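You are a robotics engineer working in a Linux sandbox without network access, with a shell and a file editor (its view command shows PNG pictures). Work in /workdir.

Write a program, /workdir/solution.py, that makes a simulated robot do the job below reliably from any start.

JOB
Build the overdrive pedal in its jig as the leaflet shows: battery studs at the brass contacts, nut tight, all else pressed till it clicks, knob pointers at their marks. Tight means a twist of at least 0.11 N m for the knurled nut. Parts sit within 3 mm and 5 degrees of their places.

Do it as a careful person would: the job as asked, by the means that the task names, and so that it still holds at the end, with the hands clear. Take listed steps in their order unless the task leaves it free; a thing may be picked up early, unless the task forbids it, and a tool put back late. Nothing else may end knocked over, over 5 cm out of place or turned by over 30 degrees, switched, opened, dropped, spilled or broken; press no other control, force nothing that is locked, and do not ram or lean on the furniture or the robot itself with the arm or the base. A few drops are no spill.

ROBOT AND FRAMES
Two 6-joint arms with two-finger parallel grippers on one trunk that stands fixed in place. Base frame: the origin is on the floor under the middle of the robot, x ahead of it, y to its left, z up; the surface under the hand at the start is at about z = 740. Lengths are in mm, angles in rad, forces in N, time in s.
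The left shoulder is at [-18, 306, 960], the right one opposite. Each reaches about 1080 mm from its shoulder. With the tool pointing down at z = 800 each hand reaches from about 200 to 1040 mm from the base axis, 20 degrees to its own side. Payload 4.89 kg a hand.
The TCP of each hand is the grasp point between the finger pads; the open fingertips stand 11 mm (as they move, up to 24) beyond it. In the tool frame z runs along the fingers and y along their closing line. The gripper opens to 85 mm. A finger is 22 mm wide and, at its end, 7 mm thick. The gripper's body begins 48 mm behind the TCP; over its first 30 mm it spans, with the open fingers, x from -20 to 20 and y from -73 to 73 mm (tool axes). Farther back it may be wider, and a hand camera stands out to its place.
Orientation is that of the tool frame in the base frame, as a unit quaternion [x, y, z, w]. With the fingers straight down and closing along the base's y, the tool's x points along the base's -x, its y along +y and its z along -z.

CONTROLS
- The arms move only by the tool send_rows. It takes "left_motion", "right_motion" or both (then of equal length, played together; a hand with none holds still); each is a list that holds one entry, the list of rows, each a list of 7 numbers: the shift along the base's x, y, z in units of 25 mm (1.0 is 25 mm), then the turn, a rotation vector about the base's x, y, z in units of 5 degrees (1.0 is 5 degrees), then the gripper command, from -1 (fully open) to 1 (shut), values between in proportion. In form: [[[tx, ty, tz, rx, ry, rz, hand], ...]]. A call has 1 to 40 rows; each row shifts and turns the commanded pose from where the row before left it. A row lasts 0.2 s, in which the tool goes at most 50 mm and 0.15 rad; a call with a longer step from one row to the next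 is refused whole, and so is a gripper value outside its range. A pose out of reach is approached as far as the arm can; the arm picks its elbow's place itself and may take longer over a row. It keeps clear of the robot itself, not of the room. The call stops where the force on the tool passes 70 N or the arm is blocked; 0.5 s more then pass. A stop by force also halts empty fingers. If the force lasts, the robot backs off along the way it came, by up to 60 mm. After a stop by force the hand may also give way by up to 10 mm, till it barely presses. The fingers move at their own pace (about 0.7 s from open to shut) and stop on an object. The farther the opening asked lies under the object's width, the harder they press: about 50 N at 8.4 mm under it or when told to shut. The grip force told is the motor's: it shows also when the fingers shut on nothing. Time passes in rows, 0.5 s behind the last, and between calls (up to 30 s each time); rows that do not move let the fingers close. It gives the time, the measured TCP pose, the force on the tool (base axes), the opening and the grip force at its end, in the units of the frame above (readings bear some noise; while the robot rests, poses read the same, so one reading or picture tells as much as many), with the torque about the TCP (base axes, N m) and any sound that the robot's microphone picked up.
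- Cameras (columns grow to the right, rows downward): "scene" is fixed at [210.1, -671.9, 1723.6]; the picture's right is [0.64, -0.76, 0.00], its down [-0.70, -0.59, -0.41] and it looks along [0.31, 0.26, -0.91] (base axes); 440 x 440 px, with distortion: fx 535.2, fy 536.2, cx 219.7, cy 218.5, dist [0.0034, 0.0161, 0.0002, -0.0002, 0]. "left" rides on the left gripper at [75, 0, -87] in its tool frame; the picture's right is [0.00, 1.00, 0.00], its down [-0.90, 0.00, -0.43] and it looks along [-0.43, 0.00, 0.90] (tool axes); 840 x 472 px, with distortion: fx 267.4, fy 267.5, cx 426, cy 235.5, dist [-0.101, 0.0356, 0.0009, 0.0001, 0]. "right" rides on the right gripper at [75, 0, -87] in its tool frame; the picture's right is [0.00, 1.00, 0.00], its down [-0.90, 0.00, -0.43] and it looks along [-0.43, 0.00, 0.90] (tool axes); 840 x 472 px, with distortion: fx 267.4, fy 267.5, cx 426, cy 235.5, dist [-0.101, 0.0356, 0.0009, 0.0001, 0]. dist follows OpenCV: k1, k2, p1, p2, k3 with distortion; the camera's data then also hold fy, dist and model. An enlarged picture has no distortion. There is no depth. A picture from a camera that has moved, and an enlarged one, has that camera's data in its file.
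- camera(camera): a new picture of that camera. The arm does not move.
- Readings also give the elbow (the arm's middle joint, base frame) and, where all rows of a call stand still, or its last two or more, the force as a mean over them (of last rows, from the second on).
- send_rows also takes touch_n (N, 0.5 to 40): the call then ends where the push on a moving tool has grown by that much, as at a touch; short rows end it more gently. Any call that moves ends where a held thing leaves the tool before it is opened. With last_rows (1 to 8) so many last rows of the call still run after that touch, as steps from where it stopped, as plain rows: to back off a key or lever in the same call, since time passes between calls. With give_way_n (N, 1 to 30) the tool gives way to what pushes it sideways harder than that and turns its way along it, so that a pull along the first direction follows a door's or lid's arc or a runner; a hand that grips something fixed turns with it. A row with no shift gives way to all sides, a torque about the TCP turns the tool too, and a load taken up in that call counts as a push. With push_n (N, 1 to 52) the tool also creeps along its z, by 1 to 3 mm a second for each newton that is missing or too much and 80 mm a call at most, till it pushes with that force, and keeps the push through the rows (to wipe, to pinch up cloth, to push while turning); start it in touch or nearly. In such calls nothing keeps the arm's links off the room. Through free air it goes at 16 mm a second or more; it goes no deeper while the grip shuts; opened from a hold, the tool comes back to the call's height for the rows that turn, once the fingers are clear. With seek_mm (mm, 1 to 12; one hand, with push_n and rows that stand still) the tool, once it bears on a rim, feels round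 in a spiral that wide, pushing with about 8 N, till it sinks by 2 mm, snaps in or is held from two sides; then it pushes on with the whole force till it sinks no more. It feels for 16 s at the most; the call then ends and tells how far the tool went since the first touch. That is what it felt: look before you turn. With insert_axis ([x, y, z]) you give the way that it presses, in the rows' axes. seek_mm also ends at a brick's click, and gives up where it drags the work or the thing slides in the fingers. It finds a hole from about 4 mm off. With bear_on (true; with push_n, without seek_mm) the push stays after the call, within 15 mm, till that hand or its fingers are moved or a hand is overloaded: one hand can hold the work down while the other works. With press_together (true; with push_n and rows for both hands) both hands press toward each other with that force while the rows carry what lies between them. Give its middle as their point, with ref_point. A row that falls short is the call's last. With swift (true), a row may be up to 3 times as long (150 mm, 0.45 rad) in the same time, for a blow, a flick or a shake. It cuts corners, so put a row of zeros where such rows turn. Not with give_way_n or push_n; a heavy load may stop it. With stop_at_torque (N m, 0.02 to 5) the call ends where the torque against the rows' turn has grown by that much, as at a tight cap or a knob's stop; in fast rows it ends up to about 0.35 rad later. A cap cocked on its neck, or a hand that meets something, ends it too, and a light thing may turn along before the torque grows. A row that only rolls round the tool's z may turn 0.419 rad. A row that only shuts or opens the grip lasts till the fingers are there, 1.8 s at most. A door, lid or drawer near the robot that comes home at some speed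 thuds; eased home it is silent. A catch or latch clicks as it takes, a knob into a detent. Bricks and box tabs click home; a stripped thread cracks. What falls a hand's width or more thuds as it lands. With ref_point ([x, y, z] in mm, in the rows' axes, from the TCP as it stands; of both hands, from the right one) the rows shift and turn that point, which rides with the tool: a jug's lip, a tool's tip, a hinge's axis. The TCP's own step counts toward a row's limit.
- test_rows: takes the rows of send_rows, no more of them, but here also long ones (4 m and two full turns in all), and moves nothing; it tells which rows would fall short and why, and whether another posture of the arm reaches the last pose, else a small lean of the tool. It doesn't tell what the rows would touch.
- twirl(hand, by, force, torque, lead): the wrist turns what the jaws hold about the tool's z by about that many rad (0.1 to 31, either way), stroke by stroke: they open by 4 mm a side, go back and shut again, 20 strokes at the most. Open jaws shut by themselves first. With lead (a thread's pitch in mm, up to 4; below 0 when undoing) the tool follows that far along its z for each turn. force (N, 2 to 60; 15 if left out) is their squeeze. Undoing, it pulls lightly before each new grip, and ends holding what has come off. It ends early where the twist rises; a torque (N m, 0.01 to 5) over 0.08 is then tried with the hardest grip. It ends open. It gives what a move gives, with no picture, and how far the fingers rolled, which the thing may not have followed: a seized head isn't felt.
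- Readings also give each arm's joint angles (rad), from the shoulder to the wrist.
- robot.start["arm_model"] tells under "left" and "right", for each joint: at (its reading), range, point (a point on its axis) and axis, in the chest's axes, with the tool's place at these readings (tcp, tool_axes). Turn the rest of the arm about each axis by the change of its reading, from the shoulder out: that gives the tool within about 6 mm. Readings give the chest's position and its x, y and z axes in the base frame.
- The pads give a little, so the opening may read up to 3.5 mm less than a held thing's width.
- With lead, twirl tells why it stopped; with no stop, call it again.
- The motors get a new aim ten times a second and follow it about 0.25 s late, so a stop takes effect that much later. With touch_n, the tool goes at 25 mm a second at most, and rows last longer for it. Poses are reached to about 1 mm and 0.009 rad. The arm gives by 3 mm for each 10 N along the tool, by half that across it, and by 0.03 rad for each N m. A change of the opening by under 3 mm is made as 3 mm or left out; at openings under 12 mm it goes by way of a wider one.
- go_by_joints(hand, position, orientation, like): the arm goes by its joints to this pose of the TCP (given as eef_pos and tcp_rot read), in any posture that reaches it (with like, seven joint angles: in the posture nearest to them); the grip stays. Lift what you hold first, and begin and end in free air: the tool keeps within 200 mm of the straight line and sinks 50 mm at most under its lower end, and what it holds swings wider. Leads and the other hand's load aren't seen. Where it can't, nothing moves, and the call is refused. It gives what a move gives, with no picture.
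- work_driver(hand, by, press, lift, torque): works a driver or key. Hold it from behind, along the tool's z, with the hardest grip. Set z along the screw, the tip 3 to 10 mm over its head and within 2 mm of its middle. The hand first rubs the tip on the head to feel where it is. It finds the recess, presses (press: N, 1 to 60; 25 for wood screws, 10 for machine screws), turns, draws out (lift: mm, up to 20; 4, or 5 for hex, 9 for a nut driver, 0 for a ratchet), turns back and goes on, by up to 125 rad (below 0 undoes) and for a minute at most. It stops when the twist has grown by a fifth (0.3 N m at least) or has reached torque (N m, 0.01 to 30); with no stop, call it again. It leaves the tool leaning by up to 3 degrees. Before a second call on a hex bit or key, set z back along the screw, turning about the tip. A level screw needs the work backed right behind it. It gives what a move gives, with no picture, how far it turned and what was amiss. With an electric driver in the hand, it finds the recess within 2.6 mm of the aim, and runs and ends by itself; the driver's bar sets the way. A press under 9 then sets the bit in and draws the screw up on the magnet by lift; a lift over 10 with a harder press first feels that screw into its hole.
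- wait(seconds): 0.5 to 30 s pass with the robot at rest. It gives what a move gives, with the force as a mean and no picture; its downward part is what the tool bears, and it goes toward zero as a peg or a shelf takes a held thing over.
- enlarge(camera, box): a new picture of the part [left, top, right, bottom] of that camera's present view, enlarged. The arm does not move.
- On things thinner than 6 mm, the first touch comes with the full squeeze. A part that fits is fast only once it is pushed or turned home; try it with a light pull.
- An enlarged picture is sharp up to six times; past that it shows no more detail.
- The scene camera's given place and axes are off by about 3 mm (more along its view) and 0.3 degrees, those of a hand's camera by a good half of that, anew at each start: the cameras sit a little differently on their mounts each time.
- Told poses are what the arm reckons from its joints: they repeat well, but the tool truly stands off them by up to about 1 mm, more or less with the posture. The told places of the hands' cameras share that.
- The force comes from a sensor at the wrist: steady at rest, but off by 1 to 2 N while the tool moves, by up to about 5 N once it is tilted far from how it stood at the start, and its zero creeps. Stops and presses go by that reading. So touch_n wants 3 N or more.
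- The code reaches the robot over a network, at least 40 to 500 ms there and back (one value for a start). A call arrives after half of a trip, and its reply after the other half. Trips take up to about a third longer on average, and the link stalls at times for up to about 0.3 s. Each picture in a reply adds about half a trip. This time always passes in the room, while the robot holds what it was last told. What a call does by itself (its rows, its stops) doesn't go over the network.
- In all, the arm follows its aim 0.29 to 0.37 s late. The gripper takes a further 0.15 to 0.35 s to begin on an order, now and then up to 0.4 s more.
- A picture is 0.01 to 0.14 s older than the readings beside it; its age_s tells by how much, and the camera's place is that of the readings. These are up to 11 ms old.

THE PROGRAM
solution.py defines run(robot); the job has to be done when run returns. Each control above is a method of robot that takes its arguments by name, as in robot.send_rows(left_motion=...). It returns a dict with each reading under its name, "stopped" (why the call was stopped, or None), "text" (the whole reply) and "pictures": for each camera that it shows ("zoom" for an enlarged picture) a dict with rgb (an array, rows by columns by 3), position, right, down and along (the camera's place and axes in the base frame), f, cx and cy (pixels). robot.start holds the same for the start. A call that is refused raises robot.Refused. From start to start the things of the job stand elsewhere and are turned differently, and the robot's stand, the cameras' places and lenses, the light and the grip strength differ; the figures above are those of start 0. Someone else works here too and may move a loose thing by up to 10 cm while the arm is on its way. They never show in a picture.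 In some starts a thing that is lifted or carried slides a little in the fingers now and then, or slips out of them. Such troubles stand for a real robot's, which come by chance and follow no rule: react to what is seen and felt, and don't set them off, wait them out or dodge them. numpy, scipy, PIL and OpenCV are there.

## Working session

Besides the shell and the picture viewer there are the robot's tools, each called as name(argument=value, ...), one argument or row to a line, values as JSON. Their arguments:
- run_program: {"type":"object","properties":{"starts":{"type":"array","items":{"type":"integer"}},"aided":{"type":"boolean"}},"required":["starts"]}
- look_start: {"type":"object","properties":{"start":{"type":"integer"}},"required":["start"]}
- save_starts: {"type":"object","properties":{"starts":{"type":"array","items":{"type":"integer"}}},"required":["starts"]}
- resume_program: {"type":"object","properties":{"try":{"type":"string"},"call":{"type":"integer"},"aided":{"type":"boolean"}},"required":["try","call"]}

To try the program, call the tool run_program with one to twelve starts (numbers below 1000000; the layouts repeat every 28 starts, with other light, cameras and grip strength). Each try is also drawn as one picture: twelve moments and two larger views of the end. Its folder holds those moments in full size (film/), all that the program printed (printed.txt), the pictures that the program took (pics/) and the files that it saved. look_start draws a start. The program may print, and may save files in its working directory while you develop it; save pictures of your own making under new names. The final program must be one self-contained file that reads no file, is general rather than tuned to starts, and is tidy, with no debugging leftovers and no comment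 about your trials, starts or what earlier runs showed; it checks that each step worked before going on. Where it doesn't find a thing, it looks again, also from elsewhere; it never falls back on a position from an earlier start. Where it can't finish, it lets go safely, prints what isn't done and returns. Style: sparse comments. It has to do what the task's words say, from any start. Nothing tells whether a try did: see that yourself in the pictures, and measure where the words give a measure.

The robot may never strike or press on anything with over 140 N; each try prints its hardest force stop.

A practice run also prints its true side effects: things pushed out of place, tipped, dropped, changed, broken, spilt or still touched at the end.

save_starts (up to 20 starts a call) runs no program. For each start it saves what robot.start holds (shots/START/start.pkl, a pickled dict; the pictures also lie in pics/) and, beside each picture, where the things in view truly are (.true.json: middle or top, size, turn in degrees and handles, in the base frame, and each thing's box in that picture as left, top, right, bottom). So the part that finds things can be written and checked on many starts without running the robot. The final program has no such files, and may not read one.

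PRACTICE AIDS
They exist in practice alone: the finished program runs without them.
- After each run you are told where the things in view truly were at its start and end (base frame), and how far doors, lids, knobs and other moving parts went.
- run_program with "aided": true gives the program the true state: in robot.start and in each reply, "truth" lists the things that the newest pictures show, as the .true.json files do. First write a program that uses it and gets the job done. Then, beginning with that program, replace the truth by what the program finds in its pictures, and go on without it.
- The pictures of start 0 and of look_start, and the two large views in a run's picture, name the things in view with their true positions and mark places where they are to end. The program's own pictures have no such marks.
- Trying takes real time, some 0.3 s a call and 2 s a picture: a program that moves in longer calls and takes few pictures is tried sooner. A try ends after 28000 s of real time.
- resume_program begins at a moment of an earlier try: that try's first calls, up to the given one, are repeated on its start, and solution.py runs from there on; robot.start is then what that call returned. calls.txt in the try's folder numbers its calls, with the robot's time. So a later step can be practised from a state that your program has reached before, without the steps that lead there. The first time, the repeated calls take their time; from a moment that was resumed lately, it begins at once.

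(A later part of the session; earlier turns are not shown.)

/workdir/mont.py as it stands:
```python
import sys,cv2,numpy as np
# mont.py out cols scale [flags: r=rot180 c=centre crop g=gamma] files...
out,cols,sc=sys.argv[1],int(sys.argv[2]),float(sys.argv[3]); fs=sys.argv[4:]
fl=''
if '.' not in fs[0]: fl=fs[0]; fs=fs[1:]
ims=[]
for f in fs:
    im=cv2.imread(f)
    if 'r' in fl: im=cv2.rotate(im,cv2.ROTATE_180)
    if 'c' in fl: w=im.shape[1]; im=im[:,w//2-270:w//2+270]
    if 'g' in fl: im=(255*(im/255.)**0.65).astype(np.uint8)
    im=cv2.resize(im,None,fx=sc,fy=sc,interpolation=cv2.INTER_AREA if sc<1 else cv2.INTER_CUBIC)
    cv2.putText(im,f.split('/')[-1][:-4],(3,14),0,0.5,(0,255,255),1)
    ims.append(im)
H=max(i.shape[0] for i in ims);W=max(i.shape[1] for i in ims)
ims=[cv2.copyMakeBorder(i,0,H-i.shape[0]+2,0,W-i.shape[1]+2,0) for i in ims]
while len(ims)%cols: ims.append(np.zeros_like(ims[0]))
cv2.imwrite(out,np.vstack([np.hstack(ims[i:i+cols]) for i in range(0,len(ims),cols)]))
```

```bash
cd /workdir; cat src/f_find.py src/g_grasp.py; cat dev/log.py
```

```text
# ---------------------------------------------------------------- finding things

class Scout(Bench):
    """Finds the jig, the leaflet and the loose parts."""

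    def sweep(self, x, y=-180):
        """Pictures of the whole mat from high above a point of it."""
        arm, far = self.arm, heading(self.jig[:3, 1])
        eyes = [apply(self.jig, (x * share, y - back, 400)) for share in (1, 0.6, 0.2) for back in (0, 50, 100)]
        T = self.stand(arm, eyes, [far], (10, 20, 30))
        if T is None:
            raise Trouble('the mat is out of reach')
        self.travel(T, 85)
        return [arm.view(apply(self.jig, (*p, 0)), 135) for p in itertools.product((-300, 0, 300), (-105, 115))]

    def find_jig(self, start):
        """Finds the mat in the first pictures, or in new ones, and fits the jig on it; gives the pictures used."""
        wide = [whole_view(start['pictures'][arm.side], arm.tool, arm.width) for arm in self.arms]
        wide.append(whole_view(start['pictures']['scene'], pose(Z * 9000), 0))
        shape = mat_shape().include(self.built, (0, 0, 0))
        for bearing in (0, -35, 35, -70, None):
            self.jig = self.plate = T = find_mat(wide)
            try:
                self.use(min(self.arms, key=lambda arm: np.linalg.norm(arm.kin.base - T[:3, 3])))
                views = self.sweep(-160)
                wide.append(self.arm.whole_view())
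                for seen, reaches in ((wide[-1:], (30, 20, 12, 8)), (views, (6, 4, 2.5, 1.5))):
                    T = fit(shape, T, seen, reaches, prior=(T, (30, 30, 1, 0.002, 0.002, 0.2), np.eye(3)))
                if support(self.built, T, views, within=1.0)[0] > 0.25:
                    self.jig = self.plate = T
                    return views, wide[-1]
            except Trouble as trouble:
                print(f'looking for the jig: {trouble}')
            if bearing is not None:
                self.jig = None
                self.use(self.arms[bearing > 0])
                self.travel(pose(450 * level(bearing * DEG) + Z * 1120, hand_axes(bearing * DEG, 10 * DEG)))
                wide.append(self.arm.whole_view())
        raise Trouble('the jig was not found')

    def calibrate(self):
        """Finds how the working arm's camera really sits, from three sides of the jig."""
        arm, far, views = self.arm, heading(self.jig[:3, 1]), []
        for yaw, eye in ((60, (110, -65, 180)), (0, (0, -30, 220)), (-60, (-110, -65, 180))):
            eyes = [apply(self.jig, eye) - back * level(far) for back in (0, 40, 80, 120)]
            T = self.stand(arm, eyes, [far + yaw * DEG, far + yaw * DEG / 2], (0, 10, 20, 30))
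            if T is not None:
                self.travel(T, 85)
                views.append(arm.view(self.plate[:3, 3] + Z * self.built.centre[2], 90))
        if len(views) > 1:
            self.plate, arm.mount = adjust_mount(self.built, self.plate, views, arm.told_mount)
        arm.calibrated = True
        return views

    def refit_jig(self):
        """Takes the poses of mat and plate anew, in case they have been pushed; what lies there goes along."""
        shape, views = mat_shape().include(self.built, (0, 0, 0)), self.sweep(0)
        prior = self.jig, (30, 30, 0.5, 0.002, 0.002, 0.1), np.eye(3)
        moved = fit(shape, self.jig, views, (20, 12, 8, 5, 3, 1.5), prior=prior) @ inv(self.jig)
        if np.linalg.norm(apply(moved, self.jig[:3, 3]) - self.jig[:3, 3]) + 300 * np.linalg.norm(rotvec(moved)) > 3:
            self.jig, self.plate = moved @ self.jig, moved @ self.plate
            for part in self.loose():
                part.pose, part.doubt = moved @ part.pose, max(part.doubt, 4.0)
        self.calibrate()

    def take_up(self, arm):
        self.use(arm)
        if not arm.calibrated:
            self.calibrate()

    def look_round(self, start):
        views, first = self.find_jig(start)
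        views += self.sweep(160)
        wide = [first, self.arm.whole_view()]
        self.leaflet = find_leaflet(wide, self.jig)
        close = self.calibrate()
        for view in views + wide:
            view.camera = view.tool @ self.arm.mount
        prior = self.plate, (1, 1, 0.1, 0.001, 0.001, 0.02), np.eye(3)
        self.jig = fit(self.mat, self.plate, views + close, (4, 2.5, 1.5), prior=prior)
        self.leaflet = find_leaflet(wide, self.jig)
        self.locate(views)

    def survey(self, again=0):
        """Looks for all the loose parts anew, each time from other places."""
        places = [(-160, -180), (160, -180), (-230, -40), (230, -40), (-60, -60), (60, -260)]
        self.locate([view for k in (0, 1) for view in self.sweep(*places[(2 * again + k) % len(places)])])

    def locate(self, views):
        """Gives each loose part its likeliest pose in a set of pictures, the plainest parts first."""
        overview = Overview(views, self.jig)
        overview.blank(apply(self.jig, np.vstack([jig_shape().points, self.built.points])))
        overview.blank(apply(self.leaflet, leaflet_shape().points))
        for bar in BARS:
            overview.blank(apply(self.jig, list(itertools.product(*bar))))
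        wanted = [part for part in self.parts if not part.fitted]
        for part in wanted:
            part.pose = None
        for part in sorted(wanted, key=lambda p: (-(p.radius // 20), -p.colour.std(), -p.colour.mean())):
            spots = [(score, spot) for score, spot in overview.spots(part, 6) if score > 0.015 and best_views(views, spot)
                     and sum(np.linalg.norm((spot - miss)[:2]) < 12 for miss in part.misses) < 2]
            guesses = []
            for score, spot in spots[:4]:
                if score > 0.4 * spots[0][0]:
                    weight, T = self.match(part, best_views(views, spot), spot, 6 + 0.35 * part.radius)
                    guesses.append((score ** 2 * (max(weight, 0) + 30), T))
            part.guesses = [T for _, T in sorted(guesses, key=lambda guess: -guess[0])]
            if part.guesses:
                part.pose, part.doubt = part.guesses.pop(0), 2.0
                overview.blank(apply(part.pose, part.shape.points))

    def lookouts(self, arm, part):
        """Two poses that show a part from close by on either side."""
        centre, R, far = part.centre, part.pose[:3, :3], heading(self.jig[:3, 1])
        telling = R[:, 2] if abs(R[2, 2]) < 0.5 else R[:, 1] * (part.name == 'chip')
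        yaws = far + np.array([0, 30, -30, 60, -60, 90, -90]) * DEG
        yaws = sorted(yaws, key=lambda yaw: abs(level(yaw) @ telling) > 0.55)
        height = 160 + part.radius
        for lean, yaw in itertools.product((0, 12, 24, 36), yaws):
            eyes = [centre + rot(Z * yaw) @ (-50 - 2.5 * lean, side * 100, height) for side in (1, -1)]
            poses = [self.stand(arm, [eye], [yaw], [lean]) for eye in eyes]
            if all(T is not None for T in poses):
                return sorted(poses, key=lambda T: np.linalg.norm((T - arm.aim)[:3, 3]))
        return None

    def close_look(self, part):
        """Takes a part's pose from close by; tells whether it was there."""
        for arm in sorted(self.arms, key=lambda arm: arm is not self.arm):
            if self.lookouts(arm, part):
                self.take_up(arm)
                break
        else:
            return False
        views = []
        for T in self.lookouts(arm, part) or ():
            self.travel(T, 85)
            views.append(arm.view(part.centre, part.radius + part.doubt + 8))
        _, T = self.match(part, views, part.centre, 5 + part.doubt + part.cell)
        seen, count = support(part.shape, T, views, self.surroundings(part), 0.4)
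        if seen < 0.37 or count < 0.5 * support(part.shape, T, views)[1] or self.gaps(apply(T, part.shape.points), part).min() < -6:
            return False
        part.pose, part.doubt, part.guesses, part.misses = T, 0.0, [], []
        return True

    def inspect(self, part):
        """Makes sure of a part's pose, searching for it if it is not where it was."""
        for again in range(5):
            if again:
                self.survey(again - 1)
            while part.pose is not None:
                if self.close_look(part):
                    return
                part.misses.append(part.centre)
                part.pose, part.doubt = part.guesses.pop(0) if part.guesses else None, 5.0
        raise Lost('it was not found')

    def surroundings(self, without=None):
        return [(self.mat, self.jig), (self.built, self.plate)] + [(p.shape, p.pose) for p in self.loose(without)]

    def alight(self, part, T, views, others, reaches):
        """Fits a part, which lies flat unless there is something for it to lean on."""
        T = fit(part.shape, T, views, reaches, others)
        tilt = rotvec(swing(T[:3, :3] @ part.rest(T), Z))
        lying = turn(tilt, apply(T, part.shape.centre)) @ T
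        points = apply(lying, part.shape.points)
        x, y, _ = apply(inv(self.jig), points).T
        outside = np.maximum(np.abs(x) - MAT_X[1], np.abs(y - np.mean(MAT_Y)) - np.ptp(MAT_Y) / 2)
        floor = self.jig[2, 3] - MAT_THICK * (outside.mean() > 0)
        landed = shifted(lying, Z * (floor - points[:, 2].min()))
        raised = apply(landed, part.shape.points) * (1, 1, 0) + Z * (floor + 4)
        if outside.min() > 2 or outside.max() < -2:
            if all(shape.distance(apply(inv(U), raised)).min() > 2.5 for shape, U in others):
                return fit(part.shape, landed, views, reaches, others, (landed, (9, 9, 0.3, 0.002, 0.002, 0.4), np.eye(3)))
        if np.linalg.norm(tilt) * part.radius < 2.2:
            return fit(part.shape, lying, views, reaches, others, (lying, (9, 9, 2, 0.002, 0.002, 0.4), np.eye(3)))
        return T

    def match(self, part, views, spot, reach):
        """The best pose of a part near a spot, with the evidence for it."""
        others = [(shape, T) for shape, T in self.surroundings(part)
                  if shape.distance(apply(inv(T), [spot]))[0] < part.radius + reach + 50]
        views = [view.dimmed() if part.dark else view for view in views]
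        found = sorted(scan(part.body, part.attitudes, views, spot, reach, part.cell), key=lambda f: -f[0])
        columns, poses = slice(2, 3) if part.round else slice(0, 3), []
        for _, T in found:
            if len(poses) < 4 and all(np.abs(T - U)[:3, columns].max() > 0.35 for U in poses):
                poses.append(T)
        poses = [fit(part.body, T, views, (2 * part.cell, 1.4 * part.cell, 1.2), others) for T in poses]
        poses.sort(key=lambda T: -evidence(part.body, T, views, 0.5, others))
        poses = [T @ twin for T in poses[:3] for twin in part.twins]
        poses.sort(key=lambda T: -evidence(part.shape, T, views, 0.7, others))
        poses = [self.alight(part, T, views, others, (2.2, 1.4, 0.9)) for T in poses[:6]]
        scores = [eased_evidence(part.shape, T, views, others) for T in poses]
        scores = [s * (1 if abs(self.gaps(apply(T, part.shape.points), part).min()) < 5 else 0.3) for s, T in zip(scores, poses)]
        return max(scores), poses[np.argmax(scores)]


# ---------------------------------------------------------------- choosing grasps

class Grasp:
    """A way to hold a part. tool is the tool's pose in the part's frame, pick its pose on the bench."""

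    def __init__(self, arm, closing, approach, tip, width, where):
        axes = np.column_stack([np.cross(closing, approach), closing, approach])
        self.arm, self.width = arm, width
        self.tool = pose(tip - approach * fingertip(width), axes)
        self.pick = where @ self.tool
        self.opening = self.release = None


def closings(part):
    """Each closing line of a part, both ways round, with the width, the middle and points of its faces."""
    for line, width, middle, halves in part.pinches:
        face = np.array(list(itertools.product(*(np.linspace(-h, h, 2 * int(min(h, 7)) + 1) for h in halves))))
        headings = heading(part.pose[2]) + np.arange(90, 450, 15) * DEG
        for closing in map(level, headings) if part.round else (line, -line):
            yield closing, width, np.array(middle, float), face


def upward(T):
    """The steepest way up that slides between the pads."""
    return unit(Z - T[:3, 1] * T[2, 1])


class Planner(Scout):
    """Chooses how to take a part: straight to its seat, or first to a better place and attitude."""

    def __init__(self, robot):
        super().__init__(robot)
        self.random, self.setbacks = np.random.default_rng(0), 0

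    def whim(self):
        """Noise for the scores, so that a plan that failed is not bound to be chosen again."""
        return self.random.normal() * min(self.setbacks, 3) * 0.5

    def room(self, arm, T, width, lift=50, slack=0.0):
        """The most room that the fingers can have on both sides at a pose, and the opening for it (None: no room)."""
        best = 0.0, None
        if arm.kin.reaches(T) and arm.kin.reaches(shifted(T, upward(T) * lift)):
            hand = hand_balls(width)
            balls = np.vstack([np.column_stack([apply(T, hand[:, :3]), hand[:, 3]]), arm.kin.balls(T)])
            for spare in (4.5, 6.5, 8.5, 10.5) if (self.gaps(balls[:, :3]) - balls[:, 3]).min() > 7 else ():
                opening = width + spare + slack
                points = apply(T, finger_points(opening) + Z * (fingertip(width) - fingertip(opening)))
                gap, beside = self.gaps(np.vstack([points, points + Z * 2.5])).reshape(2, -1).min(1)
                if gap > 0.5 and min(spare / 2, beside) > max(best[0], 1.2):
                    best = min(spare / 2, beside), opening
        return best

    def to_seat(self, part, arm):
        """The best grasp from above that also has room at the seat, with the part's pose on the plate."""
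        best = -np.inf, None
        for closing, width, middle, face in closings(part):
            if closing[2] or abs(part.pose[2, :3] @ closing) > 0.3 or part.pose[2, 2] < 0.7:
                continue
            side = np.cross(Z, closing)
            half = (face @ side).max()
            offsets = np.linspace(-1, 1, 7) * max(0.6 * half, 11 - half) if half else [0]
            for along, higher in itertools.product(offsets, (0, 1.5)):
                grasp = Grasp(arm, closing, -Z, middle * (1, 1, 0) + side * along + Z * (part.tip + higher), width, part.pose)
                picking, grasp.opening = self.room(arm, grasp.pick, width)
                for seat in part.seats(grasp) if picking else ():
                    place = self.plate @ seat @ grasp.tool
                    placing, release = self.room(arm, place, width, part.lead_in + 30)
                    if placing:
                        rolls = np.diff([arm.kin.inverse(T)[5] for T in (arm.aim, grasp.pick, place)])
                        score = min(picking, 4) + min(placing, 4) + self.whim()
                        score -= 0.1 * abs(along) + 0.6 * higher + 0.15 * np.abs(rolls).sum()
                        if score > best[0]:
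                            best, grasp.release = (score, (grasp, seat)), max(release - 2, width + 4.5)
        return best[1]

    def turnings(self, part):
        """Grasps from any side: the worth of each place for the fingertips, and what is to point up when let go."""
        points, up, small = part.shape.points, part.pose[2, :3], part.radius < 30
        across, deep = (g.reshape(-1, 1) for g in np.meshgrid(np.arange(-15, 15.1, 1.25), np.arange(-4, 12.1, 0.8)))
        for closing, width, middle, face in closings(part):
            normal = X if closing[2] else Z
            side = np.cross(normal, closing)
            goals = [goal for goal in (normal, -normal, side, -side) if goal[2] > 0.5 or (goal[2] == 0 and up[2] < 0.5)]
            for a in np.arange(0, 360, 6) * DEG if abs(closing @ up) < 0.5 else ():
                approach = rot(closing * a) @ normal
                if approach @ up > -0.3 or (not small and approach[2] > -0.75):
                    continue
                wide = np.cross(closing, approach)
                tips = middle + across * wide + deep * approach
                held = (np.abs(face @ wide - across) < 10.2) & (face @ approach < deep - 0.7)
                count = held.sum(1, keepdims=True) + 1e-9
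                hold = np.sqrt(12 * np.maximum(held @ face ** 2 / count - (held @ face / count) ** 2, 0).sum(1))
                firm = np.minimum(hold, 9) + 0.5 * np.log(count[:, 0] / count.max()) - 0.03 * np.abs(across[:, 0])
                for goal in goals:
                    steady = 0.55 * small * np.arctan2(np.ptp(points @ np.cross(closing, goal)), np.ptp(points @ goal))
                    for share in np.linspace(-1, 1, 7) if small else [0]:
                        then = rot(closing * share * steady) @ goal
                        above = np.min([tips @ v - 11 * abs(wide @ v) - (points @ v).min() for v in (up, then)], axis=0)
                        usable = (above > 0.9) & (hold > 3.5)
                        if usable.any() and approach @ then < -0.3:
                            cost = 20 * (goal[2] == 0) + 2.5 * share ** 2 + self.whim()
                            cost += angle(approach, -up) ** 2 + angle(approach, -then) ** 2
                            worths = firm + 0.6 * np.minimum(above, 4) - cost
                            yield worths[usable], tips[usable], closing, approach, width, then

    def free_spots(self, part, arm):
        """Points of the mat within easy reach and with room around them for a part, those near the jig first."""
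        ring = np.array([level(a * 30 * DEG) * r * (part.radius + 18) + Z * 6 for a in range(12) for r in (0.3, 0.65, 1)])
        spots = [(x, y, 0) for x, y in itertools.product(range(-270, 271, 30), range(-110, 71, 30))
                 if abs(x) < MAT_X[1] - part.radius and abs(y + 20) < 130 - part.radius]
        spots.sort(key=lambda spot: np.hypot(spot[0], spot[1] + 80) + 30 * self.whim())
        return [spot for spot in apply(self.jig, spots)
                if np.linalg.norm((spot - arm.kin.base)[:2]) < 880 and self.gaps(spot + ring, part).min() > 5][:8]

    def landing(self, part, grasp, then, spots):
        """A pose on the mat, with the given direction up, in which the hand has room to leave the part."""
        R = swing(then, Z)
        first = heading(grasp.pick[:3, 1]) - heading(R @ grasp.tool[:3, 1])
        for spot, step in itertools.product(spots, sorted(range(-5, 7), key=abs)):
            P = pose(spot, rot(Z * (first + step * 30 * DEG)) @ R)
            P = shifted(P, -(P[:3, :3] @ part.shape.centre) * (1, 1, 0) - Z * (part.shape.points @ then).min())
            if self.room(grasp.arm, P @ grasp.tool, grasp.width, slack=2)[0] > 2:
                return P
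        return None

    def takings(self, part, arm, worths, tips, closing, approach, width):
        """For one direction of the hand, the grasps with the most room: as the part lies, or levelling it."""
        corners = np.array(list(itertools.product((-11.5, 0, 11.5), np.array([-8, 0, 8]) + width / 2 + 3, (0, -8))))
        corners = np.vstack([corners, corners * (1, -1, 1)]) @ (np.cross(closing, approach), closing, approach)
        line = part.pose[:3, :3] @ closing
        levelled = turn(rotvec(swing(line, line * (1, 1, 0))), part.centre) @ part.pose
        for where, slack in [(part.pose, 0)] + [(levelled, abs(line[2]) * 30)] * bool(0.08 < abs(line[2]) < 0.4):
            if arm.kin.reaches(Grasp(arm, closing, approach, tips[0], width, where).pick, 0):
                gaps = self.gaps(apply(where, (tips[:, None] + corners).reshape(-1, 3)), part).reshape(len(tips), -1).min(1)
                scores = np.where(gaps > 0.6, worths - 0.7 * np.maximum(2.5 - gaps, 0) - 0.4 * slack, -np.inf)
                grasp = Grasp(arm, closing, approach, tips[scores.argmax()], width, where)
                yield scores.max(), grasp, slack

    def to_mat(self, part, arm):
        """The best way to set a part down in the open and nearer to upright: its worth, the grasp and the new pose."""
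        spots, hopeless, best = self.free_spots(part, arm), set(), (-np.inf, None, None)
        for worths, tips, closing, approach, width, then in sorted(self.turnings(part), key=lambda t: -t[0].max()):
            better = worths > best[0] + 0.3
            lean = round(angle_about(closing, -then, approach) / (3 * DEG))
            if lean in hopeless or not better.any():
                continue
            for score, grasp, slack in self.takings(part, arm, worths[better], tips[better], closing, approach, width):
                grasp.opening = self.room(arm, grasp.pick, width, slack=slack)[1] if score > best[0] else None
                if grasp.opening:
                    P = self.landing(part, grasp, then, spots)
                    if P is None:
                        hopeless.add(lean)
                    else:
                        best = score, grasp, P
        return best



# ---- development logging
import time as _time, builtins as _b
_LOG=open('log.txt','w',buffering=1)
_RD=[{}]; _N=[0]; _PIC=[0]; _TRUTH={}
_LONG=dict(zip(['board','chip','battery','cover','nut','cap','red knob','blue knob','yellow knob'],['circuit board','amplifier chip','block battery','pedal cover','knurled nut','foot switch cap','red knob','blue knob','yellow knob']))
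def log(*a): _b.print(*a,file=_LOG)
MAXT,MAXS,_T=4,900,[0]
class _Stop(BaseException): pass
def print(*a):
    log('!!',*a); _b.print(round(_RD[0].get('t',0)),*[str(x)[:110] for x in a]); _T[0]+=1
    if _T[0]>=MAXT or _RD[0].get('t',0)>MAXS: raise _Stop
_run=run
def run(robot):
    try: _run(robot)
    except _Stop: robot.camera(camera='right')
def show(T): return 'None' if T is None else f'{np.round(T[:3,3],2).tolist()} yaw {np.degrees(heading(T[:3,0])):.1f} tilt {np.degrees(angle(T[:3,2],Z)):.1f}'
def _tr(p):
    t=_TRUTH.get(_LONG[p.name]); return '' if t is None else f" TRUE {t['centre']} yaw {t['yaw']} tilt {t['tilt']}"
_call=Arm.call
def _logged(self,control,**k):
    r=_call(self,control,**k); _N[0]+=1; _RD[0]=self.readings
    for t in r.get('truth',[]): _TRUTH[t['name']]=t
    if r.get('pictures'): _PIC[0]+=1
    rows=k.get(self.side+'_motion',[[]])[0]
    more=' | '.join(l.replace('the force on the tool changed by as much as was asked','TOUCH').split('; the commanded')[0][:140] for l in r['text'].split('\n') if l and not l.startswith(('left','right','chest','t:','truth','zoom')))
    T=self.tool
    if self.readings['t']>MAXS: print('out of time')
    log(f"   #{_N[0]} t{self.readings['t']:.1f} {self.side[0]} {control}", len(rows) or '', {a:b for a,b in k.items() if 'motion' not in a} or '',
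        *([] if r.get('pictures') else [np.round(T[:3,3],1).tolist(), f'lean {np.degrees(angle(T[:3,2],-Z)):.0f} q6 {self.wrist:.2f} F', self.force.tolist(), f'M {self.twist:.2f} w {self.width}', more]))
    return r
Arm.call=_logged
def _wrap(cls,name,after):
    f=getattr(cls,name)
    def g(self,*a,**k):
        t0=_time.process_time(); log('>',name,*[x.name for x in a if isinstance(x,Part)]); r=f(self,*a,**k); log('<',name,f'cpu {_time.process_time()-t0:.1f}',after(self,r,*a)); return r
    setattr(cls,name,g)
def _where(p): return 'None' if p.pose is None else f'{np.round(p.centre,1).tolist()}'+show(p.pose).split(']')[1]
def _g(g): return 'None' if g is None else f'{g.arm.side} w {g.width} open {g.opening:.1f} tool {show(g.tool)} pick lean {np.degrees(angle(g.pick[:3,2],-Z)):.0f}'
_wrap(Scout,'find_jig',lambda s,r,*a:show(s.jig))
_wrap(Scout,'calibrate',lambda s,r,*a:show(s.plate)+' mount '+str(np.round((s.arm.mount-s.arm.told_mount)[:3,3],2)))
_wrap(Scout,'refit_jig',lambda s,r,*a:show(s.jig))
_wrap(Scout,'locate',lambda s,r,*a:'leaflet '+show(s.leaflet)+''.join(f'\n      {p.name} {_where(p)}{_tr(p)}' for p in s.parts if not p.fitted))
_wrap(Scout,'close_look',lambda s,r,p:f'{r} {_where(p)}{_tr(p)}')
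_wrap(Planner,'to_seat',lambda s,r,*a:_g(r and r[0]))
_wrap(Planner,'to_mat',lambda s,r,*a:f'{r[0]:.1f} {_g(r[1])} -> {show(r[2])}')
_wrap(Builder,'pick',lambda s,r,*a:show(s.held))
_wrap(Builder,'put_down',lambda s,r,*a:_where(s.part))
_wrap(Builder,'sight_held',lambda s,r:f'{r} {show(s.held)} centre {np.round(apply(s.arm.tool@s.held,s.part.shape.centre),1)}{_tr(s.part)}')
_wrap(Builder,'sight_plate',lambda s,r,*a:show(s.plate))
_wrap(Builder,'lower',lambda s,r,seat:show(inv(s.plate@seat)@s.arm.tool@s.held))
_wrap(Builder,'press',lambda s,r,*a:r)
_wrap(Builder,'screw',lambda s,r,*a:r)
_wrap(Builder,'sits',lambda s,r,p,*a:f'{r}{_tr(p)}')
_wrap(Builder,'recover',lambda s,r:'')
_support,_depth=support,[0]
def support(shape,T,views,others=(),within=0.3):
    r=_support(shape,T,views,others,within)
    import sys as _s
    who=_s._getframe(1).f_code.co_name
    if who in ('close_look','pick','sits','find_jig','sight_held','sight_plate'): log(f'      support in {who}: {r[0]:.2f} of {r[1]} at',show(T))
    return r
```

```bash
cd /workdir; grep -n "> pick yellow" runs/020_start60/log.txt; awk '/> pick yellow/{f=1} f' runs/020_start60/log.txt | cut -c1-230 | head -60
```

```text
721:> pick yellow knob
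749:> pick yellow knob
> pick yellow knob
   #423 t651.5 r send_rows 12  [954.1, -219.6, 833.8] lean 6 q6 1.12 F [0.6, -0.3, 0.0] M 0.06 w 27.2 
   #424 t652.7 r send_rows 2  [954.6, -220.1, 824.9] lean 6 q6 1.13 F [0.7, -0.6, 0.4] M 0.05 w 27.2 
   #425 t652.7 r enlarge  {'camera': 'right', 'box': [392, 196, 464, 268]}
      support in pick: 0.72 of 183 at [956.02, -221.32, 751.41] yaw 162.3 tilt 0.0
   #426 t655.5 r send_rows 9 {'touch_n': 7} [954.7, -219.8, 780.3] lean 6 q6 1.12 F [-0.3, -0.2, 1.3] M 0.05 w 27.2 
   #427 t656.8 r send_rows 1  [954.7, -219.8, 780.5] lean 6 q6 1.12 F [-0.2, -0.2, 1.8] M 0.05 w 16.4 
   #428 t658.3 r send_rows 4 {'touch_n': 12} [954.8, -220.0, 800.4] lean 6 q6 1.12 F [0.8, -0.9, -0.1] M 0.02 w 16.4 
< pick cpu 0.1 [1.1, -0.0, 29.14] yaw -41.3 tilt 173.9
> put_down
   #429 t659.7 r send_rows 3  [955.1, -219.8, 850.1] lean 6 q6 1.12 F [0.1, 0.0, 0.5] M 0.03 w 16.4 
   #430 t662.0 r send_rows 8  [690.0, -114.0, 850.4] lean 6 q6 1.85 F [0.2, -0.2, 0.4] M 0.06 w 16.4 
   #431 t663.3 r send_rows 3  [690.1, -113.8, 795.9] lean 6 q6 1.85 F [-0.1, -0.3, -0.1] M 0.05 w 16.4 
   #432 t666.2 r send_rows 10 {'touch_n': 4} [690.0, -113.9, 780.8] lean 6 q6 1.84 F [0.3, -0.3, 1.4] M 0.07 w 16.4 stopped in row 10 (right hand): TOUCH
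   #433 t667.6 r send_rows 1  [690.0, -113.9, 780.8] lean 6 q6 1.84 F [0.1, 0.0, 0.9] M 0.07 w 25.2 
   #434 t670.1 r send_rows 9 {'touch_n': 12} [690.7, -113.7, 825.5] lean 6 q6 1.84 F [-0.2, 0.0, 0.6] M 0.05 w 25.2 
< put_down cpu 0.1 [690.0, -116.0, 759.8] yaw 132.6 tilt 0.0
> close_look yellow knob
   #435 t671.3 r send_rows 2  [690.5, -114.0, 833.6] lean 6 q6 1.84 F [0.9, -0.5, 0.3] M 0.03 w 25.2 
   #436 t675.8 r send_rows 19  [778.8, -167.8, 843.7] lean 0 q6 -0.63 F [0.0, -0.6, 0.7] M 0.05 w 85.3 
   #437 t675.8 r enlarge  {'camera': 'right', 'box': [529, 148, 621, 239]}
   #438 t678.0 r send_rows 6  [636.0, -26.5, 844.4] lean 0 q6 -0.38 F [0.4, 0.0, -0.1] M 0.03 w 85.3 
   #439 t678.0 r enlarge  {'camera': 'right', 'box': [234, 148, 325, 238]}
      support in close_look: 0.64 of 382 at [689.66, -116.03, 751.46] yaw 133.3 tilt 0.0
      support in close_look: 0.61 of 382 at [689.66, -116.03, 751.46] yaw 133.3 tilt 0.0
< close_look cpu 1.4 True [689.6, -116.1, 759.6] yaw 133.3 tilt 0.0 TRUE [690.0, -116.0, 759.0] yaw 133.0 tilt 0
> to_seat yellow knob
< to_seat cpu 0.7 right w 16.3 open 26.8 tool [0.0, 0.0, 28.79] yaw 83.5 tilt 180.0 pick lean 0
> pick yellow knob
   #440 t681.6 r send_rows 4  [689.4, -116.7, 831.7] lean 0 q6 -0.39 F [-0.4, -0.3, 0.2] M 0.06 w 27.2 
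   #441 t682.8 r send_rows 2  [689.6, -115.3, 825.1] lean 0 q6 -0.39 F [0.2, -0.1, 1.0] M 0.04 w 27.2 
   #442 t682.8 r enlarge  {'camera': 'right', 'box': [391, 202, 463, 274]}
      support in pick: 0.70 of 191 at [689.79, -116.08, 751.48] yaw 133.3 tilt 0.0
   #443 t685.5 r send_rows 9 {'touch_n': 7} [689.9, -116.3, 780.3] lean 0 q6 -0.38 F [-0.3, -0.5, 0.2] M 0.05 w 27.2 
   #444 t686.8 r send_rows 1  [690.0, -116.3, 780.2] lean 0 q6 -0.38 F [-0.7, -0.3, 0.4] M 0.06 w 16.4 
   #445 t688.3 r send_rows 4 {'touch_n': 12} [689.7, -116.2, 800.9] lean 0 q6 -0.38 F [-0.3, 0.3, 0.5] M 0.03 w 16.4 
< pick cpu 0.1 [0.11, -0.02, 28.72] yaw 83.1 tilt 179.9
> lower
   #446 t689.7 r send_rows 3  [690.0, -116.1, 849.8] lean 0 q6 -0.38 F [-0.1, -0.4, -0.6] M 0.04 w 16.4 
   #447 t695.5 r send_rows 25  [784.1, -22.2, 851.6] lean 0 q6 2.81 F [1.0, -0.2, 0.4] M 0.06 w 16.4 
> sight_held
   #448 t695.5 r enlarge  {'camera': 'right', 'box': [384, 235, 474, 325]}
      support in sight_held: 0.67 of 152 at [784.23, -21.65, 823.32] yaw -44.8 tilt 0.4
      support in sight_held: 0.68 of 152 at [784.03, -21.81, 822.94] yaw -44.7 tilt 0.5
< sight_held cpu 0.1 True [0.83, -0.17, 28.72] yaw 83.4 tilt 179.9 centre [784.7 -21.3 831. ] TRUE [784.0, -22.0, 830.0] yaw -45.0 tilt 0
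> sight_plate
   #449 t695.5 r enlarge  {'camera': 'right', 'box': [321, 156, 542, 378]}
      support in sight_plate: 0.57 of 675 at [768.77, -37.47, 752.33] yaw -44.8 tilt 0.2
< sight_plate cpu 0.1 [768.77, -37.47, 752.33] yaw -44.8 tilt 0.2
   #450 t697.1 r send_rows 2  [782.3, -24.0, 850.3] lean 0 q6 2.80 F [0.3, -0.3, 0.2] M 0.04 w 16.0 
   #451 t698.7 r send_rows 4 {'touch_n': 10} [782.5, -23.8, 831.3] lean 0 q6 2.81 F [0.7, 0.0, -0.1] M 0.06 w 16.0 
   #452 t701.0 r send_rows 8 {'touch_n': 6} [782.8, -24.0, 816.2] lean 0 q6 2.81 F [0.2, -0.9, 1.9] M 0.05 w 16.0 stopped in row 8 (right hand): TOUCH
< lower cpu 0.4 [0.35, 0.31, 1.12] yaw 0.1 tilt 0.2
   #453 t702.5 r send_rows 4 {'push_n': 12} [782.8, -23.8, 816.0] lean 0 q6 2.81 F [0.2, -0.9, 11.4] M 0.05 w 16.0 
   #454 t704.1 r send_rows 4 {'push_n': 22} [782.8, -23.7, 814.9] lean 0 q6 2.81 F [-2.2, -0.1, 21.3] M 0.03 w 16.0 heard: snap
   #455 t705.6 r send_rows 4 {'push_n': 2} [782.5, -23.8, 814.9] lean 0 q6 2.81 F [2.5, -0.8, 1.3] M 0.03 w 16.0 
   #456 t707.0 r send_rows 1  [782.5, -23.8, 814.9] lean 0 q6 2.81 F [0.0, -0.8, 1.3] M 0.04 w 24.8 
   #457 t709.5 r send_rows 9 {'touch_n': 12} [782.0, -24.1, 859.8] lean 0 q6 2.81 F [0.0, 0.3, 0.5] M 0.02 w 24.8 
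> sits yellow knob
> sight_plate
```

```bash
cd /workdir; awk '/> pick yellow/{f=1} f' runs/020_start65/log.txt | cut -c1-230 | tail -32; cat dev/knobs.py; python3 dev/knobs.py 020; cat dev/mkres.py; cat dev/replay.py; cat dev/pic.py
```

```text
> lower
   #400 t662.6 r send_rows 3  [550.2, -796.4, 850.1] lean 0 q6 -0.78 F [-0.2, -0.3, -1.3] M -0.02 w 16.4 
   #401 t668.2 r send_rows 24  [536.0, -520.3, 851.9] lean 0 q6 2.58 F [0.2, -0.5, -1.0] M 0.01 w 16.4 
> sight_held
   #402 t668.2 r enlarge  {'camera': 'right', 'box': [383, 234, 474, 324]}
      support in sight_held: 0.71 of 152 at [535.62, -520.44, 823.19] yaw -90.5 tilt 0.3
      support in sight_held: 0.72 of 151 at [535.99, -520.4, 823.55] yaw -90.5 tilt 0.7
< sight_held cpu 0.1 True [0.19, 0.18, 28.78] yaw 94.7 tilt 179.7 centre [ 536.3 -520.4  831.2] TRUE [536.0, -520.0, 831.0] yaw -90.0 tilt 1
> sight_plate
   #403 t668.2 r enlarge  {'camera': 'right', 'box': [315, 152, 538, 375]}
      support in sight_plate: 0.58 of 670 at [515.8, -520.68, 752.18] yaw -90.6 tilt 0.4
< sight_plate cpu 0.1 [515.8, -520.68, 752.18] yaw -90.6 tilt 0.4
   #404 t669.9 r send_rows 2  [536.0, -520.1, 849.8] lean 0 q6 2.59 F [-0.3, -0.6, -1.0] M 0.02 w 16.4 
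   #405 t671.5 r send_rows 4 {'touch_n': 10} [535.0, -521.1, 831.3] lean 0 q6 2.58 F [-0.3, -0.4, -0.3] M 0.01 w 16.4 
   #406 t674.2 r send_rows 8 {'touch_n': 6} [535.1, -521.0, 815.7] lean 0 q6 2.57 F [0.2, 0.1, 0.8] M 0.02 w 16.4 stopped in row 8 (right hand): TOUCH
< lower cpu 0.3 [-0.06, -0.17, 0.65] yaw 0.1 tilt 0.3
   #407 t675.9 r send_rows 4 {'push_n': 12} [535.8, -521.3, 815.7] lean 0 q6 2.58 F [-1.4, 1.1, 12.5] M 0.02 w 16.4 
   #408 t677.4 r send_rows 4 {'push_n': 22} [535.6, -521.6, 815.4] lean 1 q6 2.57 F [-1.1, 2.0, 21.8] M 0.01 w 16.4 
   #409 t679.0 r send_rows 4 {'push_n': 32} [535.2, -521.2, 812.3] lean 1 q6 2.57 F [0.3, 1.7, 27.3] M 0.02 w 16.0 heard: snap
   #410 t680.6 r send_rows 4 {'push_n': 2} [535.3, -521.2, 812.1] lean 1 q6 2.57 F [1.9, -1.7, 1.8] M 0.03 w 16.0 
   #411 t682.0 r send_rows 1  [534.6, -520.5, 811.1] lean 1 q6 2.57 F [0.1, -0.1, -0.7] M 0.03 w 24.8 
   #412 t684.6 r send_rows 9 {'touch_n': 12} [534.7, -520.4, 855.8] lean 0 q6 2.57 F [0.0, 0.3, -0.7] M -0.01 w 25.2 
> sits yellow knob
> sight_plate
   #413 t684.6 r enlarge  {'camera': 'right', 'box': [317, 150, 536, 369]}
      support in sight_plate: 0.60 of 789 at [515.88, -520.83, 752.13] yaw -90.6 tilt 0.4
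< sight_plate cpu 0.1 [515.88, -520.83, 752.13] yaw -90.6 tilt 0.4
   #414 t684.6 r enlarge  {'camera': 'right', 'box': [394, 205, 466, 277]}
      support in sits: 0.71 of 191 at [535.81, -521.12, 786.7] yaw -94.8 tilt 0.4
< sits cpu 0.1 True TRUE [536.0, -521.0, 794.0] yaw -95.0 tilt 0
   #415 t689.1 r send_rows 16 {'touch_n': 12} [535.1, -520.7, 936.3] lean 0 q6 2.57 F [-0.1, -0.4, -0.7] M -0.00 w 25.2 
!! the pedal is built
import sys,re,glob
for f in sorted(glob.glob(f'runs/{sys.argv[1]}_start*/log.txt')):
    L=open(f).read().split('\n'); name=None
    for i,l in enumerate(L):
        if l.startswith('> pick'): name=l[7:]
        if name and 'knob' in name:
            if l.startswith('< sight_held'): held=l.split('TRUE')[-1].split('yaw')[1].split()[0] if 'TRUE' in l else ''; grip=l.split('yaw')[1].split()[0]
            if l.startswith('< lower'): low=l.split('cpu')[1][4:]; j=i
            if l.startswith('< sits'):
                F=[re.search(r'q6 (\S+) F (\[.*?\]) M (\S+) w (\S+)',x) for x in L[j:i] if 'send_rows' in x]
                P=[re.search(r'(\[[^\]]*\]) lean',x).group(1) for x in L[j:i] if 'send_rows' in x]
                print(f.split('start')[1][:3],name[:3],'grip',grip,'held',held,'->',l.split('yaw')[-1].split()[0],'seen',L[i-1].split('yaw')[1].split()[0],low,' '.join(m.group(2).replace(' ','') for m in F[-4:-1]))
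56/ red grip 37.2 held -89.0 -> -89.0 seen -88.8  [-0.06, 0.28, 1.58] yaw 0.1 tilt 0.4 [-4.6,2.5,32.1] [1.4,-0.8,2.8] [-0.3,0.4,0.1]
56/ blu grip 39.8 held -90.0 -> -88.0 seen -87.9  [0.38, 0.01, 1.34] yaw 0.1 tilt 0.2 [-3.0,0.2,22.2] [-0.7,0.6,2.7] [-0.3,0.6,0.2]
56/ yel grip -84.7 held -90.0 -> -90.0 seen -90.3  [0.01, -0.2, 1.67] yaw -0.0 tilt 0.2 [-4.0,0.3,20.4] [1.9,-0.6,2.1] [-0.3,0.8,0.0]
58/ red grip -102.8 held -91.0 -> -89.0 seen -89.1  [0.27, -0.1, 1.16] yaw -0.2 tilt 0.3 [-2.4,1.1,32.3] [1.8,-0.5,2.0] [0.0,1.1,0.4]
58/ blu grip -17.5 held -90.0 -> -91.0 seen -90.6  [-0.06, 0.27, 1.49] yaw 0.3 tilt 0.1 [0.8,1.8,9.7] [-0.4,1.8,2.9] [-0.2,0.7,0.3]
58/ yel grip -85.3 held -91.0 -> -89.0 seen -89.2  [-0.23, -0.11, 1.2] yaw 0.1 tilt 0.2 [-1.0,1.1,20.1] [0.5,1.4,3.2] [0.8,0.8,0.0]
59/ red grip 43.3 held -90.0 -> -91.0 seen -91.0  [0.55, 0.38, 1.39] yaw 0.1 tilt 0.6 [-2.2,-1.1,20.7] [0.3,-0.9,3.0] [1.1,-1.0,0.3]
59/ blu grip -26.4 held -91.0 -> -90.0 seen -90.1  [0.11, 0.25, 1.1] yaw -0.0 tilt 0.3 [-1.3,0.1,20.5] [3.3,-0.7,3.1] [0.3,0.0,-0.4]
59/ yel grip 95.3 held -90.0 -> -90.0 seen -89.7  [-0.05, 0.24, 1.07] yaw 0.5 tilt 0.4 [-3.4,0.4,31.4] [3.3,-0.7,2.8] [0.8,0.0,0.4]
60/ red grip -75.2 held -45.0 -> -45.0 seen -45.6  [0.27, 0.13, 0.87] yaw -0.1 tilt 0.1 [-2.3,-2.1,21.9] [2.5,0.4,1.9] [0.4,-0.1,0.2]
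60/ blu grip -145.7 held -45.0 -> -45.0 seen -44.6  [0.23, -0.05, 1.01] yaw 0.2 tilt 0.2 [-3.6,0.2,31.3] [3.3,1.3,3.0] [0.4,-0.5,0.0]
60/ yel grip 83.4 held -45.0 -> -27.0 seen -40.8  [0.35, 0.31, 1.12] yaw 0.1 tilt 0.2 [-2.2,-0.1,21.3] [2.5,-0.8,1.3] [0.0,-0.8,1.3]
61/ red grip 109.5 held -91.0 -> -90.0 seen -90.1  [-0.45, -1.27, 0.92] yaw 0.0 tilt 0.1 [-2.5,3.4,30.1] [2.0,-0.9,3.4] [0.3,0.2,0.6]
61/ blu grip -35.9 held -91.0 -> -91.0 seen -91.2  [-0.35, -0.3, 1.24] yaw 0.3 tilt 0.2 [-2.6,1.1,21.1] [2.4,-0.5,3.4] [0.4,0.2,0.9]
61/ yel grip 88.0 held -91.0 -> -90.0 seen -89.9  [-0.42, -0.18, 2.12] yaw -0.2 tilt 0.2 [-2.1,1.4,20.5] [2.9,-0.5,3.3] [0.7,0.5,0.9]
64/ red grip 44.8 held -90.0 -> -91.0 seen -90.1  [0.13, 0.27, 1.17] yaw -0.1 tilt 0.4 [-3.3,1.8,31.0] [2.2,-2.3,2.1] [0.9,0.2,-0.6]
64/ blu grip -37.0 held -90.0 -> -90.0 seen -89.7  [0.04, 0.01, 1.25] yaw 0.0 tilt 0.4 [-1.3,1.5,11.5] [0.1,0.6,2.5] [0.7,0.7,-0.6]
64/ yel grip -98.2 held -90.0 -> -90.0 seen -89.4  [-0.32, 0.39, 1.41] yaw -0.1 tilt 0.1 [-0.9,1.9,20.0] [0.8,0.3,3.0] [0.7,0.3,-0.6]
65/ red grip -50.9 held -91.0 -> -91.0 seen -91.3  [-0.02, -0.08, 1.16] yaw -0.1 tilt 0.2 [-0.1,-0.9,8.5] [-0.2,0.1,2.3] [0.1,-0.2,-0.5]
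65/ blu grip 143.3 held -90.0 -> -92.0 seen -91.3  [0.07, 0.04, 1.21] yaw -0.0 tilt 0.4 [-1.0,2.9,20.8] [-0.2,-0.1,1.8] [-0.3,0.4,-0.5]
65/ yel grip 94.7 held -90.0 -> -95.0 seen -94.8  [-0.06, -0.17, 0.65] yaw 0.1 tilt 0.3 [0.3,1.7,27.3] [1.9,-1.7,1.8] [0.1,-0.1,-0.7]
67/ red grip 92.5 held -46.0 -> -47.0 seen -47.4  [0.36, 0.09, 1.88] yaw -0.2 tilt 0.0 [-4.2,2.4,29.8] [2.2,0.1,2.7] [-0.3,0.4,0.4]
67/ blu grip -149.8 held -46.0 -> -45.0 seen -45.0  [0.07, -0.35, 1.1] yaw 0.2 tilt 0.2 [-2.4,1.8,20.6] [3.2,0.2,2.1] [0.2,0.2,0.4]
67/ yel grip -93.6 held -46.0 -> -45.0 seen -45.1  [-0.18, 0.34, 0.9] yaw -0.2 tilt 0.2 [-1.2,-2.5,28.7] [1.9,1.2,2.0] [-0.1,-0.6,0.2]
68/ red grip 36.7 held -90.0 -> -89.0 seen -88.5  [0.3, 0.69, 1.25] yaw 0.0 tilt 0.4 [-1.0,-2.3,31.9] [2.9,1.3,2.2] [0.3,0.2,-0.1]
69/ red grip 157.4 held -45.0 -> -46.0 seen -44.5  [0.16, 0.16, 1.13] yaw -0.0 tilt 0.3 [-3.4,-1.7,20.9] [-0.1,0.0,3.4] [0.2,0.1,0.8]
69/ blu grip 139.0 held -44.0 -> -47.0 seen -45.8  [0.14, 0.57, 0.85] yaw 0.3 tilt 0.3 [-2.9,-1.1,21.8] [2.2,1.6,2.7] [-0.1,-0.3,1.3]
69/ yel grip 96.7 held -45.0 -> -45.0 seen -45.1  [0.52, -0.08, 1.1] yaw 0.1 tilt 0.2 [-2.1,-2.2,31.0] [2.8,-0.4,2.5] [0.5,0.4,0.5]
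# usage: ./py dev/mkres.py START -> writes dev/_res.py with the start data that a resumed try lacks
import sys,pickle,numpy as np
s=pickle.load(open(f'/workdir/shots/{sys.argv[1]}/start.pkl','rb'))
def pl(o):
    if isinstance(o,dict): return {k:pl(v) for k,v in o.items() if k!='rgb'}
    if isinstance(o,(list,tuple,np.ndarray)): return [pl(v) for v in o]
    if isinstance(o,np.generic): return o.item()
    return o
d={k:pl(s[k]) for k in ('arm_model','pictures','chest position','chest axes')}
open('/workdir/dev/_res.py','w').write('RES='+repr(d)+'''
def patch(robot):
    print('start keys',[k for k in robot.start])
    for k,v in RES.items():
        if k=='pictures' or k not in robot.start: robot.start[k]=v
    for c in ('left','right'): robot.start['pictures'][c]['rgb']=np.zeros((472,840,3),np.uint8)
def show(T): return f'{np.round(T[:3,3],2)} yaw {np.degrees(heading(T[:3,0])):.1f} tilt {np.degrees(angle(T[:3,2],Z)):.1f}'
def extra(r):
    return ' | '.join(l for l in r['text'].split('\\n') if not l.startswith(('left','right_','chest','t:','right joints')))+f" [t {r['t']} F {r['right_wrist_force']} M {r['right_moment']} w {r['right_grip_width']} ff {r['right_finger_force']}]"
''')
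print(list(s.keys()))
import re,importlib
from dev.sets import *
class Run:
    """offline access to a logged run (approximate mount: translation only)"""
    def __init__(s,run,start):
        s.d=d=f'/workdir/runs/{run}_start{start}'; s.L=open(d+'/log.txt').read().split('\n')
        s.fs=sorted(f for f in glob.glob(d+'/pics/*.png') if not f.split('/')[-1].startswith('000'))
        s.calls=[int(l.split()[0][1:]) for l in s.L if l.startswith('   #') and (' enlarge' in l or ' camera' in l)]
        s.B=Builder(Mock(start%28)); s.B.arm=s.B.arms[0]
    def line(s,k): return next(i for i,l in enumerate(s.L) if l.startswith(f'   #{k} '))
    def before(s,k,key): return next(l for l in s.L[s.line(k)::-1] if key in l)
    def P(s,l):
        m=re.search(r'(\[[^\]]*\]) yaw (\S+)',l); return flat(*eval(m.group(1)),float(m.group(2))*DEG)
    def view(s,k,width=85):
        side=s.L[s.line(k)].split()[2]; A=s.B.arms[side=='l']
        dm=np.array([float(x) for x in s.before(k,'< calibrate').split('mount [')[1][:-1].split()])
        return load(s.fs[s.calls.index(k)],A.told_mount,width,shifted(A.told_mount,dm))
    def at(s,k):
        B=s.B; B.plate=s.P(s.before(k,'< calibrate')); B.jig=B.plate; B.leaflet=s.P(s.before(k,'< locate')); return B
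import sys,glob,subprocess
# pic.py run start callnumbers... -> montage of the pictures of these logged calls
run,start=sys.argv[1:3]; d=f'runs/{run}_start{start}'
fs=sorted(f for f in glob.glob(d+'/pics/*.png') if not f.split('/')[-1].startswith('000'))
calls=[l.split()[0][1:] for l in open(d+'/log.txt') if l.startswith('   #') and (' enlarge' in l or ' camera' in l)]
def f(k): return fs[calls.index(str(k))]
if __name__=='__main__':
    want=[f(k) for k in sys.argv[5:]]; print(len(fs),len(calls),want)
    subprocess.run(['python3','mont.py','tmp/m.png',sys.argv[3],sys.argv[4],'']+want)
```

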